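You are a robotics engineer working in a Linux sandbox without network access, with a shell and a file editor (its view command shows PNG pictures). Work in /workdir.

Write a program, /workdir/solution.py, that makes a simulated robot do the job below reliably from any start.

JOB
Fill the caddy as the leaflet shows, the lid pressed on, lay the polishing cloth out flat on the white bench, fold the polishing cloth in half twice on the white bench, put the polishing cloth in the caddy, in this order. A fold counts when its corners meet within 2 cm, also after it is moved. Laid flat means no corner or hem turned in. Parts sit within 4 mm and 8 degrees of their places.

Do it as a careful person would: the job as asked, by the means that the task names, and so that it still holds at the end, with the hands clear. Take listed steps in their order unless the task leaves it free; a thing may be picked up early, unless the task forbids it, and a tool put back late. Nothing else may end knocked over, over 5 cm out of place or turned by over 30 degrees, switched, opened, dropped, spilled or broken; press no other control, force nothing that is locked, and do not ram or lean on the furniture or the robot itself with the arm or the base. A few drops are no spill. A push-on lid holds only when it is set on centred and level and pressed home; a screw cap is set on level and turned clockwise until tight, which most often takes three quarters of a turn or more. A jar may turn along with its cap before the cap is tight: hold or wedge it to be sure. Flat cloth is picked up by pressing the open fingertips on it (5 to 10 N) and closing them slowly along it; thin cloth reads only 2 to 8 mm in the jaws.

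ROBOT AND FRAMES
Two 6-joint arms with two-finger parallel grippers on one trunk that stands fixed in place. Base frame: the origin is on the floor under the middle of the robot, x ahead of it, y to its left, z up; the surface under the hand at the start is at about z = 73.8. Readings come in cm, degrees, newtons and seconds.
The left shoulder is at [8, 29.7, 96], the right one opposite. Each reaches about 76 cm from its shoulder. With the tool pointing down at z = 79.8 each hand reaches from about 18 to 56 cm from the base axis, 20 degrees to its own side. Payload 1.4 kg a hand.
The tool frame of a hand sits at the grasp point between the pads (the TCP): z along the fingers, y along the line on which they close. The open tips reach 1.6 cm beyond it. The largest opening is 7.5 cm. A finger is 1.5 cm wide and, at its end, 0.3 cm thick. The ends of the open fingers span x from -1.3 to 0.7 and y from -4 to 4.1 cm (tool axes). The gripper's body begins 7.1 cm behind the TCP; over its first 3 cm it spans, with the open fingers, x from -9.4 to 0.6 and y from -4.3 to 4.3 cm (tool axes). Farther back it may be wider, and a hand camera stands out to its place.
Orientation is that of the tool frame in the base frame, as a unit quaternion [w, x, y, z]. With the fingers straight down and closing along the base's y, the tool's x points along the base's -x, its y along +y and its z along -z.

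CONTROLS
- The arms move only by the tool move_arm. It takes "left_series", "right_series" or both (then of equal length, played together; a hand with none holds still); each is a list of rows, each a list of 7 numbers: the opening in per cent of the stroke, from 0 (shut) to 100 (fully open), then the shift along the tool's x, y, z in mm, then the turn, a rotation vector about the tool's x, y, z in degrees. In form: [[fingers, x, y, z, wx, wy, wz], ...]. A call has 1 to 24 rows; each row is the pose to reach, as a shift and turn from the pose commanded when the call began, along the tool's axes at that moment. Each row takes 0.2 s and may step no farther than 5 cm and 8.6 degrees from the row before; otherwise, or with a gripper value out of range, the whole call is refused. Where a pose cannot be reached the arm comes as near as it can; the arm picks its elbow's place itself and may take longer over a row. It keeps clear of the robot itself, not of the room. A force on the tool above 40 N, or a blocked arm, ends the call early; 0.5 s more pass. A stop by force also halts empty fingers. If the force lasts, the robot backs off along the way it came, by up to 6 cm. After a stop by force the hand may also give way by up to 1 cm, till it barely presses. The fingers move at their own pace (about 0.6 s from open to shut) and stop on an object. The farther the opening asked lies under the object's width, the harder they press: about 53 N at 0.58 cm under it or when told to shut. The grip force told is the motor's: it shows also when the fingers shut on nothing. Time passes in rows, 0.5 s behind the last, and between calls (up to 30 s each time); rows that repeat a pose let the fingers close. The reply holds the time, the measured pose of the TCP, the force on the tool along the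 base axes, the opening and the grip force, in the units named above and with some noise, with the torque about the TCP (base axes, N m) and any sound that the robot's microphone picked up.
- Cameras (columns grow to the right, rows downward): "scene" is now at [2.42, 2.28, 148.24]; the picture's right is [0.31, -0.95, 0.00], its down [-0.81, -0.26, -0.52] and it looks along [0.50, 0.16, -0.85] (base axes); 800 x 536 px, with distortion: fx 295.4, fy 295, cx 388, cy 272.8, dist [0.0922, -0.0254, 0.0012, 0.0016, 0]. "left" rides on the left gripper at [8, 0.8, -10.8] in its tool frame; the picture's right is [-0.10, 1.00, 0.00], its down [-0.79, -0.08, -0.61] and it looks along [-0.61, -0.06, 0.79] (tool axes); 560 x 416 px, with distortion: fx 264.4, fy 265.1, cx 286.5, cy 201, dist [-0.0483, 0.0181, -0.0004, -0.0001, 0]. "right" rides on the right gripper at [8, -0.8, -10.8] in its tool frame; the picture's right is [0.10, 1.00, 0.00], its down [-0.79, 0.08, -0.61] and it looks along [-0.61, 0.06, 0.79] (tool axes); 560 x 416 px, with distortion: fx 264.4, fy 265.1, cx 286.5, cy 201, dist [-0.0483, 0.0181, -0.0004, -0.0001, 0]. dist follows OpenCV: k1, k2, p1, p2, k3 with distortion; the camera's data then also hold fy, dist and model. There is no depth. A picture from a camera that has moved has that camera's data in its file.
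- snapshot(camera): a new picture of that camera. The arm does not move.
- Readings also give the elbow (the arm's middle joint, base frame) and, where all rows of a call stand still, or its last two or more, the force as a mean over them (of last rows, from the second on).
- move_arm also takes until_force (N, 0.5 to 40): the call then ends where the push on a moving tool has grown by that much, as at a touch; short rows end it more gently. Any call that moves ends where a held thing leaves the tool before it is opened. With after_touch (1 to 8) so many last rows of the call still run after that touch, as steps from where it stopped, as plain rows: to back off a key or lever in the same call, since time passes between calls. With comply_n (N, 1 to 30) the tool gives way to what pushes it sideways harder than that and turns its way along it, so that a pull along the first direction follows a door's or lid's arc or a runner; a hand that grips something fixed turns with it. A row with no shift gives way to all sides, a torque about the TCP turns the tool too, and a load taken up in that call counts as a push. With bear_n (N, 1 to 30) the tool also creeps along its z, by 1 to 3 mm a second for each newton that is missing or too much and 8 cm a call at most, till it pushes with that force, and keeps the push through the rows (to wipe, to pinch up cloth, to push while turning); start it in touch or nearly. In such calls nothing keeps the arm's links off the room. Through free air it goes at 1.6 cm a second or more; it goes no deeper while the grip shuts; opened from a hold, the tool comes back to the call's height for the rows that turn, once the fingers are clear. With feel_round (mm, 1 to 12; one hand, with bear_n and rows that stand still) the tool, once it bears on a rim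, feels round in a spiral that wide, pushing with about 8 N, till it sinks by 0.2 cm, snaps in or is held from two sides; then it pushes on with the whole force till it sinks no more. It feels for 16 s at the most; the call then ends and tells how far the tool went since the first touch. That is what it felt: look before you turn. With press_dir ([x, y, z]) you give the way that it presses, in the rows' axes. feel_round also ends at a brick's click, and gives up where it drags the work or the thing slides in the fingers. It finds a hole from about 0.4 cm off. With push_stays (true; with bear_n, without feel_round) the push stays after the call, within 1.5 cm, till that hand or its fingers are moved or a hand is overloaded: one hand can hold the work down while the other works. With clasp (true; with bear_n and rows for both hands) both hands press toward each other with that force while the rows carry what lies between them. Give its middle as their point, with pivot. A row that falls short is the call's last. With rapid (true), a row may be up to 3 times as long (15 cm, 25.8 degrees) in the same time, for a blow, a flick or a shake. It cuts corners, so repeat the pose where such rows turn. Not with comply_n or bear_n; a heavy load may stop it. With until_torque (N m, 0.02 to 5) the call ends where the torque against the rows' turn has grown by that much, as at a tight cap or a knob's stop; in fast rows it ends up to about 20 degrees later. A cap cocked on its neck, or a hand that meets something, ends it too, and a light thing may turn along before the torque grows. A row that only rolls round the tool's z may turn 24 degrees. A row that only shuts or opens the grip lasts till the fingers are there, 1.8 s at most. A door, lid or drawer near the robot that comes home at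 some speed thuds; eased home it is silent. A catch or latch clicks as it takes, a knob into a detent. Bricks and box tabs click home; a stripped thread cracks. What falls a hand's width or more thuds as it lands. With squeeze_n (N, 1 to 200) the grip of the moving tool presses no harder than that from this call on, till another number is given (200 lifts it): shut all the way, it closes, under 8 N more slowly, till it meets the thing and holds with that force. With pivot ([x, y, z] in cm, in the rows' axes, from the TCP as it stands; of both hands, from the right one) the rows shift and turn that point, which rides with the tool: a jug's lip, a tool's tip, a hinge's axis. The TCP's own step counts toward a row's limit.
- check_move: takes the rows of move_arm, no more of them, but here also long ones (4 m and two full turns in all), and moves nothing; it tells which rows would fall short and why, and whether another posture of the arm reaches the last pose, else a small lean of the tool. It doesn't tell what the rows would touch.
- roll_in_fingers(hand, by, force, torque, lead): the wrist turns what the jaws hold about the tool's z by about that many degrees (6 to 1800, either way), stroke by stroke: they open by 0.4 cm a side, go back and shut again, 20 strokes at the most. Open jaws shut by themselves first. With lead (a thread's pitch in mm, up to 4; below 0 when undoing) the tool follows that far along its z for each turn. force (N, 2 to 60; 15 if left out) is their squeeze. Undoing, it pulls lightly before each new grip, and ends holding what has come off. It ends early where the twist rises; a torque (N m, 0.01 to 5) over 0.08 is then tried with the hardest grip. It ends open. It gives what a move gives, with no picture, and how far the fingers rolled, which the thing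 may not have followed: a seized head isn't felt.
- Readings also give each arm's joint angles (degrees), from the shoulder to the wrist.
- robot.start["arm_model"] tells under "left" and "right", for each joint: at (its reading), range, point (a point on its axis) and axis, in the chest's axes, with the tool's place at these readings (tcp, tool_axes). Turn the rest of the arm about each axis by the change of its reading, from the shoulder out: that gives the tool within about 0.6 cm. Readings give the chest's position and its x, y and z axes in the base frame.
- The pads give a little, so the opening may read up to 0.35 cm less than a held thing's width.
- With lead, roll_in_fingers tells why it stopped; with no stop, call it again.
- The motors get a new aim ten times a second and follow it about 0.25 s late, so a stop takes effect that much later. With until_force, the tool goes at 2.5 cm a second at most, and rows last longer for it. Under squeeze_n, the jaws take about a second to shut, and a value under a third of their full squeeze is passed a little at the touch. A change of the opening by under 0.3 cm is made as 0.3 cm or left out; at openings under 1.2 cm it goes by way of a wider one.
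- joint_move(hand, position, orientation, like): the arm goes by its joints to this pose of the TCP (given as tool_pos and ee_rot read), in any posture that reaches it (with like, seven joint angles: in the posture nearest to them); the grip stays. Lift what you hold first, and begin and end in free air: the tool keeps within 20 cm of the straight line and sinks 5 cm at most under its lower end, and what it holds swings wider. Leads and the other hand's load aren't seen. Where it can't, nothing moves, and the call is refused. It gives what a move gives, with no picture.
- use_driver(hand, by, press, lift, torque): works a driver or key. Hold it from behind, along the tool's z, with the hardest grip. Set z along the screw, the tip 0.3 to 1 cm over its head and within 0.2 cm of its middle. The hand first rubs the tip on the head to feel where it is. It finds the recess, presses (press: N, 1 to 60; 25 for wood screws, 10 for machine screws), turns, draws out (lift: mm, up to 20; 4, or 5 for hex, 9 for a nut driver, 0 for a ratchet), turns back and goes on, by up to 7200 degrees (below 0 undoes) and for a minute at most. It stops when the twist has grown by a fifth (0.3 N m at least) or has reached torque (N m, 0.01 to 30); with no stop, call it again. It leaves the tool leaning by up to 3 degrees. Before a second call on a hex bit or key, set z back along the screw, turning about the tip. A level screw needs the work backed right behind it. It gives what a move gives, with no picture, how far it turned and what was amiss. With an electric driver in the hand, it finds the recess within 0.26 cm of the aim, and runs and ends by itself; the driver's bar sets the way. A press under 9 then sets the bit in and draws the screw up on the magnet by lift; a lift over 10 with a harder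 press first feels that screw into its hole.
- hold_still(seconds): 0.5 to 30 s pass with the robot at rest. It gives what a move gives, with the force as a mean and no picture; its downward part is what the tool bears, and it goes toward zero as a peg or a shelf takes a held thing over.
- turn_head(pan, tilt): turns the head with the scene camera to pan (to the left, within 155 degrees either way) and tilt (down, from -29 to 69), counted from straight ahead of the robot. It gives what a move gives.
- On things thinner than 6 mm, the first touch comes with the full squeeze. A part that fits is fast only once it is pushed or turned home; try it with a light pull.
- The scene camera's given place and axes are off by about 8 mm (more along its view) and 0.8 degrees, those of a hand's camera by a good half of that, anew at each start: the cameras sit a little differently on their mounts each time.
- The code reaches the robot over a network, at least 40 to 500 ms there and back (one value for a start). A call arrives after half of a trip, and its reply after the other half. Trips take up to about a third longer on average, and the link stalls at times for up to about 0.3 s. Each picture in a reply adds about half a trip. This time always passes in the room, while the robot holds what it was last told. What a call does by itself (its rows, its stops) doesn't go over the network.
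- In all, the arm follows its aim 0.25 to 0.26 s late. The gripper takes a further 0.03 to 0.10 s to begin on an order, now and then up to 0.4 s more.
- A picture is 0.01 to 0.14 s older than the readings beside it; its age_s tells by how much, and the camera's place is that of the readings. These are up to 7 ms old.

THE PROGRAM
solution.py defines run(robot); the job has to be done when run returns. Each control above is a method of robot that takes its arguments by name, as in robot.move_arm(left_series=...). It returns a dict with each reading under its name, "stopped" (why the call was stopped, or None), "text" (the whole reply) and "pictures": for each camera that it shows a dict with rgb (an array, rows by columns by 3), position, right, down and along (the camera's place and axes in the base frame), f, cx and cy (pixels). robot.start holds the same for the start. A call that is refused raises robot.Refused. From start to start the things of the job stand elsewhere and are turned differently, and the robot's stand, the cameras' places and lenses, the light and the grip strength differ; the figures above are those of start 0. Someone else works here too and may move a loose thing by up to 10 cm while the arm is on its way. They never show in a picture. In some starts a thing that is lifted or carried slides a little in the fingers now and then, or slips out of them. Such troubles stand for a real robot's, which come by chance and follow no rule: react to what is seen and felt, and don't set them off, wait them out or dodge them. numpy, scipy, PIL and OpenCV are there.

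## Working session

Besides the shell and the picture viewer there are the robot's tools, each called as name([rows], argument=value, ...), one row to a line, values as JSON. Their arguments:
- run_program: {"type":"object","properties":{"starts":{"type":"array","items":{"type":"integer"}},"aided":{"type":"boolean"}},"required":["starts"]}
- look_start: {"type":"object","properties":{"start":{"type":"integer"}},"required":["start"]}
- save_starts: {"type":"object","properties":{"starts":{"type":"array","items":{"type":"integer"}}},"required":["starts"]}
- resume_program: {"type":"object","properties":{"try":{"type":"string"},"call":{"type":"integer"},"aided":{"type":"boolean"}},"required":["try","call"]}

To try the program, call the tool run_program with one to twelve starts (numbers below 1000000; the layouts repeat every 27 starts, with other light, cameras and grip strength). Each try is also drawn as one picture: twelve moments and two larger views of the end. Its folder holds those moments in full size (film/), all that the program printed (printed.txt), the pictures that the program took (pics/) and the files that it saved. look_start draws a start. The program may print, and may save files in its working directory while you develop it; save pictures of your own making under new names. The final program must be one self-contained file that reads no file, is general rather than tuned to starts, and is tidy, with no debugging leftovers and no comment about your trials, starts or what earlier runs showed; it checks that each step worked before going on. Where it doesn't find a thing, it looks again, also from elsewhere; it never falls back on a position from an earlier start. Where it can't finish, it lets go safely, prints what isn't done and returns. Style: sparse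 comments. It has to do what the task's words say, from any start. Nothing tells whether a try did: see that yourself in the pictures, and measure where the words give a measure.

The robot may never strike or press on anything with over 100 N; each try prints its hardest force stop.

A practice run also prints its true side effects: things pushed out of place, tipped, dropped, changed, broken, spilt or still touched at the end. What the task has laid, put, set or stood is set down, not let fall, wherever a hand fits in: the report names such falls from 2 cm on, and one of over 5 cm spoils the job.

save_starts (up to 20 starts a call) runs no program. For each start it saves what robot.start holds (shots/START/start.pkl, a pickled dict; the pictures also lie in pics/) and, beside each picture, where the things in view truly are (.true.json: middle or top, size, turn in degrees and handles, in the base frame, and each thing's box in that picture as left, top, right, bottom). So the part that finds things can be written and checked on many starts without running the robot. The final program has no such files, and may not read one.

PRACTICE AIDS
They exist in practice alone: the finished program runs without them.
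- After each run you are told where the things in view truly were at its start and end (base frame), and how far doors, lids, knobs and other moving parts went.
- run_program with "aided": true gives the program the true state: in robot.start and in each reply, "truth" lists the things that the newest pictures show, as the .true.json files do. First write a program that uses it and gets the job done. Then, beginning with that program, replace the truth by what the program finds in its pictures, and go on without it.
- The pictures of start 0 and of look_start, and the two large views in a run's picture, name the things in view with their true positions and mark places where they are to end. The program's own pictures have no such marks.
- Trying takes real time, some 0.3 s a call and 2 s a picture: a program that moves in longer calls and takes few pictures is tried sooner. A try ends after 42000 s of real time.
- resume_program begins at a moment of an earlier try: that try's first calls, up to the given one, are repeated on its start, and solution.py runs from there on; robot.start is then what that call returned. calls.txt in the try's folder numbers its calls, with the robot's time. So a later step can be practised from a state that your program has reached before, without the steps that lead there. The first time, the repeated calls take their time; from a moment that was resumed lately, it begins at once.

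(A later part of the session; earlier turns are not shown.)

```bash
cd /workdir/dev && ls && wc -l kin.py view.py shapes.py body.py world.py find.py rig.py parts.py outline.py hands.py cloth.py job.py && cat opt.py build.py
```

```text
arm0.py
body.py
build.py
c1.py
c2.py
c3.py
c4.py
c5.py
c6.py
c7.py
cal1.py
cal2.py
cal3.py
cal3b.py
cal4.py
cal5.py
cdbg.py
cloth.py
cloth_046.txt
cloth_flip.txt
cloth_hang.txt
cloth_old.py
debug.py
e1.py
e10.py
e11.py
e2.py
e3.py
e4.py
e5.py
e6.py
e7.py
e8.py
e9.py
ed.py
find.py
ft.py
gs.py
h1.py
h2.py
h3.py
hands.py
hands_old.txt
hz.py
job.py
k0.py
kin.py
lg
lib.py
mkstate.py
opt.py
outline.py
p1.py
parts.py
pz.py
rig.py
sh.py
shapes.py
state.py
t1.py
t10.py
t11.py
t12.py
t13.py
t14.py
t15.py
t16.py
t17.py
t18.py
t19.py
t2.py
t20.py
t3.py
t4.py
t5.py
t6.py
t7.py
t8.py
t9.py
tl
truth.py
util.py
view.py
world.py
x0.py
x1.py
x2.py
x3.py
x4.py
x5.py
x6.py
zo.py
   161 kin.py
    64 view.py
   256 shapes.py
   179 body.py
   182 world.py
   175 find.py
   252 rig.py
   466 parts.py
   162 outline.py
   174 hands.py
   465 cloth.py
    26 job.py
  2562 total

MAXN = 16; DOWN = 1
import sys,re,os
mods=['kin','view','shapes','body','world','find','rig','parts']+[m for m in ('outline','hands','cloth') if os.path.exists(f'/workdir/dev/{m}.py')]
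final=sys.argv[1]=='final'
src=''.join(open(f'/workdir/dev/{m}.py').read() for m in mods+(['job'] if final else sys.argv[1:]+['cdbg','debug']))
if final: src=re.sub(r'(?m)^ *dbg\(.*\n','',src)
compile(src,'solution.py','exec')
open('/workdir/solution.py','w').write(src);print(src.count('\n'),'lines')
```

```bash
cd /workdir/dev && cat kin.py body.py
```

```text
import contextlib
import itertools
from collections import namedtuple

import numpy as np
import cv2
from scipy import interpolate, ndimage, optimize, spatial
from scipy.spatial.transform import Rotation

HANDS = ("left", "right")
SIDE = {"left": 1.0, "right": -1.0}
OTHER = {"left": "right", "right": "left"}
UP = np.array([0.0, 0.0, 1.0])


# ---------------------------------------------------------------- geometry

def unit(v):
    v = np.asarray(v, float)
    return v / np.maximum(np.linalg.norm(v, axis=-1, keepdims=True), 1e-9)


def norm(v):
    return np.linalg.norm(v, axis=-1)


def rot_x(a):
    c, s = np.cos(np.radians(a)), np.sin(np.radians(a))
    return np.array([[1, 0, 0], [0, c, -s], [0, s, c]])


def rot_y(a):
    c, s = np.cos(np.radians(a)), np.sin(np.radians(a))
    return np.array([[c, 0, s], [0, 1, 0], [-s, 0, c]])


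def rot_z(a):
    c, s = np.cos(np.radians(a)), np.sin(np.radians(a))
    return np.array([[c, -s, 0], [s, c, 0], [0, 0, 1]])


def rot_vec(v):
    return cv2.Rodrigues(np.radians(np.asarray(v, float)))[0]


def turn_of(R):
    return np.degrees(Rotation.from_matrix(R).as_rotvec())


def pose(R=None, p=(0, 0, 0)):
    T = np.eye(4)
    if R is not None:
        T[:3, :3] = R
    T[:3, 3] = p
    return T


def inv(T):
    return pose(T[:3, :3].T, -T[:3, :3].T @ T[:3, 3])


def apply(T, pts):
    return np.asarray(pts, float) @ T[:3, :3].T + T[:3, 3]


def shifted(T, d):
    return pose(T[:3, :3], T[:3, 3] + d)


def twist(v):
    return pose(rot_vec(v[3:]), v[:3])


def untwist(T):
    return np.r_[T[:3, 3], turn_of(T[:3, :3])]


def blend(A, B, t):
    return A @ twist(t * untwist(inv(A) @ B))


def wrap(a, period=360.0):
    return (a + period / 2) % period - period / 2


def heading(v):
    return np.degrees(np.arctan2(v[1], v[0]))


def toward(a):
    return np.array([np.cos(np.radians(a)), np.sin(np.radians(a)), 0.0])


def tool_axes(azimuth, tilt):
    """Jaws level, fingers leaning from straight down toward the azimuth."""
    return rot_z(azimuth) @ rot_y(-tilt) @ np.diag([-1.0, 1.0, -1.0])


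# ---------------------------------------------------------------- arm model

SHOULDER_OUT, UPPER_ARM, WRIST_LINK = 2.0, 26.4, 7.4
FOREARM = np.array([24.5, 0.0, 6.0])
WRIST_TO_TCP = np.array([4.4, 0.0, 16.63])
TOOL_AT_ZERO = np.array([[0.0, 0, 1], [0, 1, 0], [-1, 0, 0]])
JOINT_MIN = np.array([-145.0, -52, 16, -87, -86, -116])
JOINT_MAX = np.array([145.0, 116, 172, 87, 86, 116])


def arm_root(hand):
    return np.array([6.0, 30.0 * SIDE[hand], 96.0])


def chain(hand, q):
    """Tool pose and the points shoulder, elbow, forearm's end, wrist."""
    R = rot_z(q[0])
    shoulder = arm_root(hand) + R[:, 0] * SHOULDER_OUT
    R = R @ rot_y(q[1])
    elbow = shoulder + R[:, 2] * UPPER_ARM
    R = R @ rot_y(q[2] - 90)
    fore = elbow + R @ FOREARM
    R = R @ rot_y(q[3])
    wrist = fore + R[:, 0] * WRIST_LINK
    R = R @ rot_z(q[4]) @ rot_x(q[5]) @ TOOL_AT_ZERO
    return pose(R, wrist + R @ WRIST_TO_TCP), np.array([shoulder, elbow, fore, wrist])


def fk(hand, q):
    return chain(hand, q)[0]


def ik(hand, T, strict=True):
    R = T[:3, :3]
    w = T[:3, 3] - R @ WRIST_TO_TCP - arm_root(hand)
    q1 = heading(w)
    M = rot_z(-q1) @ R @ TOOL_AT_ZERO.T
    q5 = np.degrees(np.arcsin(np.clip(M[1, 0], -1, 1)))
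    pitch = np.degrees(np.arctan2(-M[2, 0], M[0, 0]))
    q6 = np.degrees(np.arctan2(-M[1, 2], M[1, 1]))
    out = np.hypot(w[0], w[1]) - SHOULDER_OUT - WRIST_LINK * np.cos(np.radians(pitch))
    up = w[2] + WRIST_LINK * np.sin(np.radians(pitch))
    a, b = UPPER_ARM, norm(FOREARM)
    c = (out * out + up * up - a * a - b * b) / (2 * a * b)
    if strict and abs(c) > 1:
        return None
    bend = np.arccos(np.clip(c, -1, 1))
    q2 = np.degrees(np.arctan2(out, up) - np.arctan2(b * np.sin(bend), a + b * np.cos(bend)))
    q3 = np.degrees(bend + np.arctan2(FOREARM[2], FOREARM[0]))
    q = np.array([q1, q2, q3, wrap(pitch + 90 - q2 - q3), q5, q6])
    if strict and ((q < JOINT_MIN) | (q > JOINT_MAX)).any():
        return None
    return q


def jacobian(hand, q):
    """Shift (cm) and turn (degrees) of the tool in base axes for each degree of a joint."""
    T, (shoulder, elbow, fore, wrist) = chain(hand, q)
    plane = rot_z(q[0])
    axes = np.array([UP, plane[:, 1], plane[:, 1], plane[:, 1],
                     (plane @ rot_y(q[1] + q[2] + q[3] - 90))[:, 2], T[:3, 2]])
    at = np.array([arm_root(hand), shoulder, elbow, fore, wrist, wrist])
    return np.vstack([np.radians(np.cross(axes, T[:3, 3] - at)).T, axes.T])


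# ---------------------------------------------------------------- the robot's body

STROKE = 7.5
FINGER_OUTLINE = np.array([[0.77, 1.96, -4.86], [0.7, 0.67, -1.58], [0.64, 0.13, 1.55], [0.0, 0, 1.37],
                           [-0.65, 0, 1.26], [-2.12, 0, -0.54], [-4.02, 0, -3.57]])
FINGER_BODY = np.array([[x, y, z] for z, far, thick in (
    (1.4, -0.65, 0.3), (0.6, -1.25, 0.4), (-0.3, -2.0, 0.5), (-1.3, -2.6, 0.7), (-2.4, -3.3, 1.05),
    (-3.6, -4.05, 1.5), (-5.2, -5.1, 2.15), (-7.1, -6.2, 2.3))
    for x in np.linspace(0.72, far, 3 if z > -2 else 5) for y in (0, thick)])
FINGER_SLIDE = np.vstack([rectangle([-4.3, 0.3, z], [5.1, 2.2]) for z in (-6.8, -9.5)])
PALM = np.array([[x, y, z] for x in np.linspace(-9.4, 0.7, 6) for y in np.linspace(-4.3, 4.3, 5)
                 for z in (-6.9, -10.2) if z > -8 or abs(y) > 4])
CAMERA_SIZE = 1.6
SHELF = Box([23.5, 81, 4])
SHELF_AT = np.array([3.5, 0, 85.6])
BALL = unit([[a, b, c] for a in (-1, 0, 1) for b in (-1, 0, 1) for c in (-1, 0, 1) if a or b or c])


def both_fingers(points, gap):
    return [(points + [0, gap / 2, 0]) * [1, s, 1] for s in (1, -1)]


def gripper_parts(gap):
    return both_fingers(FINGER_BODY, gap) + both_fingers(FINGER_SLIDE, gap) + [PALM]


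def tip_drop(R, gap=0.0):
    """How far the lowest point of the fingers lies below the TCP."""
    return -(np.vstack(both_fingers(FINGER_OUTLINE[2:], gap)) @ R[2, :3]).min()


def limbs(hand, q):
    """Upper arm, elbow, forearm, wrist, motor, camera stalk and camera as (end, end, radius)."""
    T, (shoulder, elbow, fore, wrist) = chain(hand, q)
    bend = elbow + rot_z(q[0]) @ rot_y(q[1] + q[2] - 90) @ [5, 0, 5.5]
    motor, foot, lens = apply(T, [[-4.4, 0, -11], [-2, 0, -12.5], [8.6, 0.8 * SIDE[hand], -11.6]])
    return [(shoulder, elbow, 4.2), (elbow, bend, 5.4), (bend, fore, 4.6), (fore, wrist, 4.8),
            (wrist, motor, 3.4), (foot, lens, 0.8), (lens, lens, CAMERA_SIZE)]


def limb_balls(hand, q):
    a, b, radius = (np.array(v) for v in zip(*limbs(hand, q)))
    t = np.linspace(0, 1, 5)[:, None]
    return (a[:, None] + t * (b - a)[:, None]).reshape(-1, 3), np.repeat(radius, len(t))


def arm_balls(hand, q):
    centres, radii = limb_balls(hand, q)
    return np.c_[np.vstack([centres, apply(fk(hand, q), [[-4.4, 0, -8], [-1, 0, -2]])]), np.r_[radii, 5.5, 2.5]]


def apart(a, b):
    return (spatial.distance.cdist(a[:, :3], b[:, :3]) - a[:, 3:] - b[:, 3]).min()


def row_share(hand, a, b):
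    """The step between two sets of joint readings, as a share of the longest row."""
    step = untwist(inv(fk(hand, a)) @ fk(hand, b))
    return max(norm(step[:3]) / 5.0, norm(step[3:]) / 8.6)


class Trouble(Exception):
    """The job can't go on."""


class Slip(Trouble):
    """A step went wrong and may be tried again."""


class Blocked(Slip):
    """A step can't be done with things lying as they do."""


class Arms:
    """Drives the soft joints. Friction makes each trail its order by a slack, which is learnt on the way."""

    STIFFNESS = np.array([1.3, 1.25, 1.3, 0.37, 0.25, 0.25])

    def __init__(self, robot):
        self.robot = robot
        self.q, self.heard = {}, []
        self.read(robot.start)
        self.order = dict(self.q)
        self.synced = dict.fromkeys(HANDS, False)
        self.way = {hand: np.zeros(6) for hand in HANDS}
        self.lag = {hand: np.c_[np.zeros(6), [0.26, 0.88, 0.56, 0.5, 0.48, 0.38]] for hand in HANDS}
        self.doubt = {hand: np.tile(np.diag([0.1, 0.02]), (6, 1, 1)) for hand in HANDS}
        self.grip = {hand: self.gap(hand) if self.state[hand + "_finger_force"] < 5 else 0.0 for hand in HANDS}

    def read(self, reply):
        if "left_tool_pos" in reply:
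            self.state = reply
            for hand in HANDS:
                R = Rotation.from_quat(np.roll(reply[hand + "_ee_rot"], -1)).as_matrix()
                self.q[hand] = ik(hand, pose(R, reply[hand + "_tool_pos"]), False)
        if reply.get("heard"):
            self.heard.append(str(reply["heard"]))
        return reply

    def gap(self, hand):
        return self.state[hand + "_finger_gap"]

    def sync(self, hand):
        """Makes the commanded pose a known one; for a hand in free air."""
        if not self.synced[hand]:
            q = self.q[hand]
            T = fk(hand, q)
            try:
                reply = self.robot.joint_move(hand=hand, position=T[:3, 3].tolist(),
                                              orientation=np.roll(Rotation.from_matrix(T[:3, :3]).as_quat(), 1).tolist())
            except self.robot.Refused:
                return
            self.read(reply)
            self.order[hand], self.way[hand], self.synced[hand] = q, np.zeros(6), not reply["stopped"]
            self.lag[hand][:, 0] = 0

    def play(self, orders, **options):
        """Plays each hand's (joint orders, opening) rows together. Gives why they ended early, if so."""
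        rows = {hand: [(self.order[hand], self.grip[hand])] for hand in orders}
        for k in range(max(map(len, orders.values()))):
            goal = {hand: series[min(k, len(series) - 1)] for hand, series in orders.items()}
            for count in itertools.count(2):
                steps = {hand: np.linspace(rows[hand][-1][0], goal[hand][0], count) for hand in orders}
                if all(row_share(hand, a, b) < 0.93 for hand, qs in steps.items() for a, b in zip(qs, qs[1:])):
                    break
            for hand, qs in steps.items():
                rows[hand] += [(q, goal[hand][1]) for q in qs[1:]]
        scale = np.repeat([10, 1], 3)
        for first in range(1, max(map(len, rows.values())), 24):
            series = {}
            for hand in orders:
                back = inv(fk(hand, self.order[hand]))
                part = rows[hand][first:first + 24]
                series[hand + "_series"] = [
                    np.r_[np.clip(100 * grip / STROKE, 0, 100), untwist(back @ fk(hand, q)) * scale].tolist()
                    for q, grip in part]
                self.order[hand], self.grip[hand] = part[-1]
            reply = self.read(self.robot.move_arm(**series, **options))
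            why = reply["stopped"] or next((f"short: {v}" for k, v in reply.items() if "out of reach" in k), None)
            if why:
                self.synced = dict.fromkeys(HANDS, False)
                for hand in orders:
                    self.order[hand], self.way[hand] = self.q[hand], np.zeros(6)
                return why
        return None

    def follow(self, paths, free=True, **options):
        """Makes the joints themselves follow the rows; learns from where they end up if the hand is free."""
        orders, moved, start = {}, {}, dict(self.q)
        for hand, path in paths.items():
            at, (sag, slack) = self.q[hand], self.lag[hand].T
            orders[hand], moved[hand] = [], np.zeros(6, bool)
            for q, grip in path:
                going = np.abs(q - at) > 0.04
                self.way[hand] = np.where(going, np.sign(q - at), self.way[hand])
                at = np.where(going, q, at)
                moved[hand] |= going
                orders[hand].append((at + sag + self.way[hand] * slack * np.where(moved[hand], 1, 0.7), grip))
        why = self.play(orders, **options)
        for hand, path in paths.items() if free and not why else []:
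            miss, P = path[-1][0] - self.q[hand], self.doubt[hand]
            drift = 0.012 + min(0.003 * norm(self.q[hand] - start[hand]), 0.08) if self.synced[hand] else 1.0
            P += np.array([0.3, 1, 1, 1, 0.4, 0.4])[:, None, None] * np.diag([drift, 0.0003])
            H = np.c_[np.ones(6), self.way[hand]] * moved[hand][:, None]
            spread = (P @ H[..., None])[..., 0]
            gain = spread / ((spread * H).sum(1, keepdims=True) + 0.04 + 0.2 * (self.q[hand][2] < 40))
            self.lag[hand] = np.clip(self.lag[hand] + gain * np.clip(miss, -2.5, 2.5)[:, None], [-3, 0], [3, 1.5])
            self.synced[hand] &= np.abs(miss).max() < 4
            P -= gain[..., None] * spread[:, None]
        dbg("follow", self, paths, why)
        return why

    def pushing(self, hand, q, force):
        """The orders with which the tool, held at q, pushes with this force."""
        torque = np.degrees(jacobian(hand, q)[:3].T) @ force / 100
        sag, slack = self.lag[hand].T
        return q + sag + torque / self.STIFFNESS + slack * np.clip(torque / self.STIFFNESS, -1, 1) * 0.6
```

```bash
cd /workdir/dev && cat rig.py job.py
```

```text
# ---------------------------------------------------------------- looking and moving

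class Rig(Arms):
    """The arms and cameras in the room; poses here are true ones, as far as the pictures tell."""

    def __init__(self, robot):
        super().__init__(robot)
        views = {hand: View(robot.snapshot(camera=hand)["pictures"][hand]) for hand in HANDS}
        self.world = World({hand: inv(fk(hand, self.q[hand])) @ views[hand].told for hand in HANDS})
        self.world.q = self.q
        self.white = {}
        self.heap = np.zeros((0, 3))
        self.fingers_seen = {}
        for hand, view in views.items():
            view.hand, view.q = hand, self.q[hand]
            self.fingers_seen[hand] = self.gap(hand) > 7 and self.world.observe_fingers(view, self.gap(hand)) > 0.7

    @property
    def bench(self):
        return self.world.place("bench")

    def tool(self, hand):
        return self.world.tool(hand, self.q[hand])

    def solve(self, hand, T, strict=True):
        q = ik(hand, T, strict)
        if q is None:
            return None
        q = q - self.world.joint_error(hand, q)
        if strict and ((q < JOINT_MIN) | (q > JOINT_MAX)).any():
            return None
        return np.clip(q, JOINT_MIN, JOINT_MAX)

    def look(self, hand=None):
        camera = hand or "scene"
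        view = View(self.robot.snapshot(camera=camera)["pictures"][camera])
        view.hand = hand
        if hand:
            view.q = self.q[hand]
            self.world.arm_moved(hand, view.q)
            if not self.fingers_seen[hand] and self.gap(hand) > 4 and not self.world.riders(hand):
                self.fingers_seen[hand] = self.world.observe_fingers(view, self.gap(hand)) > 0.7
        view.T = self.world.camera(view)
        back = inv(view.T)
        hidden = view.hull(apply(back, SHELF.corners + SHELF_AT), 3) & (hand is None)
        for other in HANDS:
            for points in gripper_parts(self.gap(other)):
                hidden |= view.hull(apply(back @ self.tool(other), points), 4)
            q = self.q[other] + self.world.joint_error(other, self.q[other])
            for a, b, radius in limbs(other, q) if other != hand else []:
                hidden |= view.hull(apply(back, np.vstack([a + BALL * (radius + 0.7), b + BALL * (radius + 0.7)])), 3)
        view.clear = ~hidden
        if "bench" in self.world.slot:
            self.balance(view)
        dbg("look", self, view)
        return view

    def balance(self, view):
        white, weight = bench_white(view, self.bench, ~self.cover(view, "bench"))
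        total, sum_ = self.white.get(view.hand, (1e-3, 1e-3 * np.percentile(view.smooth, 70, axis=(0, 1))))
        self.white[view.hand] = total, sum_ = total + weight, sum_ + weight * white
        view.white = sum_ / total

    def cover(self, view, name):
        """The pixels in which other things stand before this one."""
        def far(thing):
            return norm(self.world.place(thing)[:2, 3] - view.T[:2, 3])

        mask = np.zeros_like(view.clear)
        for other, on in self.world.on.items():
            if other in (name, "leaflet", self.world.on.get(name)) or self.world.on.get(name) in HANDS:
                continue
            if name in ("bench", "caddy") or on in HANDS or far(other) < far(name) - 1:
                mask |= view.hull(apply(inv(view.T) @ self.world.place(other), SHAPES[other].corners), 2)
        return mask

    def observe(self, view, name, need=0.5, commit=True):
        clear = view.clear
        edge_maps(view)
        view.clear = clear & ~self.cover(view, name)
        support = self.world.observe(view, name, need, commit)
        dbg("observe", self, view, name, support)
        view.clear = clear
        return support

    def in_sight(self, view, name):
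        px = view.project(apply(self.world.place(name), np.vstack([P for _, P, _ in SHAPES[name].skin()])))
        return (view.shows(px) * (sample(np.float32(self.cover(view, name)), px) < 0.5)).mean()

    def distance(self, points, skip=(), low=0.0):
        """From points to the walls and to whatever stands on the bench."""
        local = apply(inv(self.bench), points)
        room = np.minimum(BENCH_HALF[0] - local[..., 0], BENCH_HALF[1] - local[..., 1]) - 1.5
        beside = local[..., 1] + BENCH_HALF[1]
        room = np.minimum(room, np.maximum(beside + 1, local[..., 2] - 4))
        room = np.minimum(room, np.maximum(beside + 12, local[..., 2] - 19))
        for name in self.world.on:
            if name in skip or self.world.on[name] in HANDS:
                continue
            local = apply(inv(self.world.place(name)), points)
            if name == "leaflet":
                top = LEAFLET_FACE[2]
                before = local @ unit([-top[2], 0, top[0]])
                room = np.minimum(room, np.max([before, np.abs(local[..., 1]) - top[1], local[..., 2] - top[2]], 0) - 1)
            else:
                if name == "caddy":
                    in_tray = TRAY_HALF - np.abs(local - TRAY_MIDDLE)[..., :2].max(-1)
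                    local[..., 2] += low + np.clip(in_tray, 0, CADDY_TOP - CADDY_FLOOR)
                near = (local[..., 2] ** 2 < 400) & (norm(local[..., :2]) < SHAPES[name].radius + 8)
                room[near] = np.minimum(room[near], SHAPES[name].distance(local[near]))
        if len(self.heap) and "cloth" not in skip:
            room = np.minimum(room, spatial.cKDTree(self.heap).query(points, distance_upper_bound=11)[0] - 2.5)
        return np.minimum(room, 8)

    def room(self, hand, qs, gap, load=None, skip=(), partner=None):
        """The least free space round the arm and its load, for each set of joint readings."""
        qs = [q + self.world.joint_error(hand, q) for q in qs]
        local = np.vstack(gripper_parts(gap))
        grounded = local[:, 2] > -2
        if load is not None:
            local, grounded = np.vstack([local, load]), np.r_[grounded, np.ones(len(load), bool)]
        balls = [limb_balls(hand, q) for q in qs]
        points = np.array([np.vstack([b, apply(fk(hand, q), local)]) for q, (b, _) in zip(qs, balls)])
        radii = np.r_[balls[0][1], np.zeros(len(local))]
        low = 1.3 * np.r_[0 * balls[0][1], grounded]
        room = (np.minimum(self.distance(points, skip, low), points[..., 2] - self.world.level + low) - radii).min(1)
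        outer, size = points[:, 15:], radii[15:] + np.where(radii[15:] == CAMERA_SIZE, 4.0, 1.5)
        own = np.minimum(SHELF.distance(outer - SHELF_AT), norm(outer - arm_root(hand) + UP * 2) - 6) - size
        room = np.minimum(room, own.min(1))
        room = np.minimum(room, (norm(points[..., :2] - [-2, 0]) - radii).min(1) - 6)
        other = OTHER[hand]
        if other not in skip:
            for k, q in enumerate([self.q[other]] * len(qs) if partner is None else partner):
                centres, sizes = limb_balls(other, q)
                jaws = apply(fk(other, q), np.vstack(gripper_parts(self.gap(other)))[::3])
                between = spatial.distance.cdist(points[k], np.vstack([centres, jaws])) - np.r_[sizes, np.ones(len(jaws))]
                room[k] = min(room[k], (between.min(1) - radii).min() - 3.5)
        return room

    def load(self, hand):
        for name in self.world.riders(hand):
            return apply(inv(self.tool(hand)) @ self.world.place(name), SHAPES[name].corners)
        return None

    def line(self, hand, goal, step=2.0, start=None, ease=True):
        """Joint readings along a straight way."""
        start = self.tool(hand) if start is None else start
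        d = untwist(inv(start) @ goal)
        length = max(norm(d[:3]) / step, norm(d[3:]) / (2.2 * step), 0.01)
        t = np.linspace(0, 1, int(np.ceil(length)) + 1)[1:]
        if ease:
            t = np.r_[t[:-1], 1 - 0.25 * t[0], 1]
        return [self.solve(hand, blend(start, goal, k), False) for k in t]

    def go(self, hand, qs, grip=None, **options):
        grip = self.grip[hand] if grip is None else grip
        return self.follow({hand: [(q, grip) for q in qs]}, **options)

    def glide(self, hand, goal, step=1.5, grip=None, **options):
        return self.go(hand, self.line(hand, goal, step), grip, **options)

    def jaws(self, hand, grip, rows=2, **options):
        return self.play({hand: [(self.order[hand], grip)] * rows}, **options)

    def detours(self, hand, ends):
        """Ways by the joints between two sets of readings, from the lowest to the most roundabout."""
        def through(*stops):
            return np.vstack([np.linspace(a, b, int(np.abs(b - a).max() / 2) + 2) for a, b in zip(stops, stops[1:])])

        for out in (0, 9):
            for height, draw_in in ((0, 0), (8, 0), (12, 0), (16, 0), (20, 0), (25, 0), (25, 0.3), (34, 0.3)):
                sides = []
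                for q in ends:
                    T = self.world.tool(hand, q)
                    up = shifted(T, UP * max(0, self.world.level + height - T[2, 3]) + [out * (T[0, 3] < 32), 0, 0])
                    sides.append([q] + self.line(hand, up, 1.5, T, False))
                middle = through(sides[0][-1], sides[1][-1])
                middle += np.outer(np.sin(np.linspace(0, np.pi, len(middle))), [0, -110, 60, 0, 0, 0]) * draw_in
                yield np.vstack([sides[0], middle, sides[1][::-1]])
        dice = np.random.default_rng(0)
        for _ in range(80 * (not self.world.riders(hand))):
            yield through(ends[0], *(0.8 * a + 0.2 * b + dice.normal(0, 18, 6) for a, b in (ends, ends[::-1])), ends[1])

    def route(self, hand, goal, gap, load=None, skip=()):
        """The first way to the goal that has room to spare, else the one with most room."""
        ends = [self.q[hand], goal]
        tight = self.room(hand, ends, gap, load, skip)
        best = (-np.inf, None)
        for way in self.detours(hand, ends):
            way = np.clip(way, JOINT_MIN, JOINT_MAX)
            tips = np.array([fk(hand, q)[:3, 3] for q in way])
            allowed = np.min([tight[k] + 0.15 * norm(tips - tips[-k]) - 0.3 for k in (0, 1)], 0)
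            spare = (self.room(hand, way, gap, load, skip) - np.minimum(allowed, 1.8)).min()
            if spare > best[0]:
                best = (spare, way)
            if spare > 0:
                break
        dbg("route", self, hand, len(best[1]), best[0], tight)
        if best[0] < -1.6:
            raise Blocked(f"the {hand} arm has no free way")
        return thinned(hand, best[1])

    def travel(self, hand, goal, grip=None, load=None, skip=()):
        """Takes a hand to a pose, or to joint readings, round whatever is in its way."""
        goal = goal if goal.ndim == 1 else self.solve(hand, goal, False)
        load = self.load(hand) if load is None else load
        for _ in range(4):
            why = self.go(hand, self.route(hand, goal, max(self.gap(hand), grip or 0), load, skip), grip)
            if not why and not self.synced[hand] and self.room(hand, [self.q[hand]], self.gap(hand), load)[0] > 1.5:
                self.sync(hand)
            if not why or not why.startswith("short"):
                return why
            # Held off by the robot's own body: lifting the wrist frees the camera.
            self.go(hand, [np.clip(self.q[hand] - [0, 0, 0, 24, 0, 0], JOINT_MIN - 2, JOINT_MAX)])
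        return why

    def hides(self, hand, q, watch):
        """The share of the watched points that the arm hides from the head."""
        eye = np.array([2.0, 0.0, 148.0])
        centres, radii = limb_balls(hand, q)
        centres = np.vstack([centres, apply(fk(hand, q), [[-3, 0, -6], [0, 0, -1]])]) - eye
        aside = norm(np.cross(unit(watch - eye)[:, None], centres)) - np.r_[radii, 7, 5]
        return (aside.min(1) < 2.5).mean()

    def park(self, hands=HANDS, watch=None, passing=()):
        """Draws arms back to where they hide least of the watched points, and let the other arm pass."""
        if watch is None:
            watch = plane_grid(self.bench @ pose(p=[-13, 0, 0]), (20, 45), 5).reshape(-1, 3)
        for hand in hands:
            qs = [np.array([heading(self.bench[:3, 0]) + SIDE[hand] * turn, *bend, 0, 0])
                  for turn in (-25, -10, 5, 25, 50) for bend in ((-48, 100, 80), (-45, 130, 50), (15, 85, 55))]
            qs = [q for q in qs if abs(q[0]) < JOINT_MAX[0]]
            room = self.room(hand, qs, STROKE, skip=[OTHER[hand]])
            cost = [20 * self.hides(hand, q, watch) + max(0, 5 - free) + 0.004 * np.abs(q - self.q[hand]).max()
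                    + 0.5 * (q[1] > 0) for q, free in zip(qs, room)]
            for other in passing:
                cost += np.maximum([9 - apart(arm_balls(hand, q), arm_balls(OTHER[hand], other)) for q in qs], 0)
            for k in np.argsort(cost)[:3]:
                with contextlib.suppress(Blocked):
                    if np.abs(qs[k] - self.q[hand]).max() < 5 or not self.travel(hand, qs[k]):
                        break


def thinned(hand, way):
    """As few of the joint readings as make rows of a good length, with a soft end."""
    kept = [way[0]]
    for q, following in zip(way[1:], way[2:]):
        if row_share(hand, kept[-1], following) > 0.82:
            kept.append(q)
    return kept[1:] + [0.25 * kept[-1] + 0.75 * way[-1], way[-1]]


# ---------------------------------------------------------------- the job

def run(robot):
    rig = Folder(robot)
    undone = list(PARTS) + ["cloth"]
    try:
        rig.find_room()
        for hand in HANDS:
            rig.calibrate(hand)
        for name in PARTS:
            rig.fit(name)
            dbg("stage", rig, name)
            undone.remove(name)
        rig.pack_cloth()
        undone.remove("cloth")
    except (Trouble, robot.Refused) as trouble:
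        print(f"Stopped, as {trouble}. Not packed: {', '.join(undone)}.")
        with contextlib.suppress(Trouble, robot.Refused):
            for hand in HANDS:
                rig.unload(hand)
            rig.put_down()
    if "bench" in rig.world.slot:
        rig.park()
    dbg("end", rig)
```

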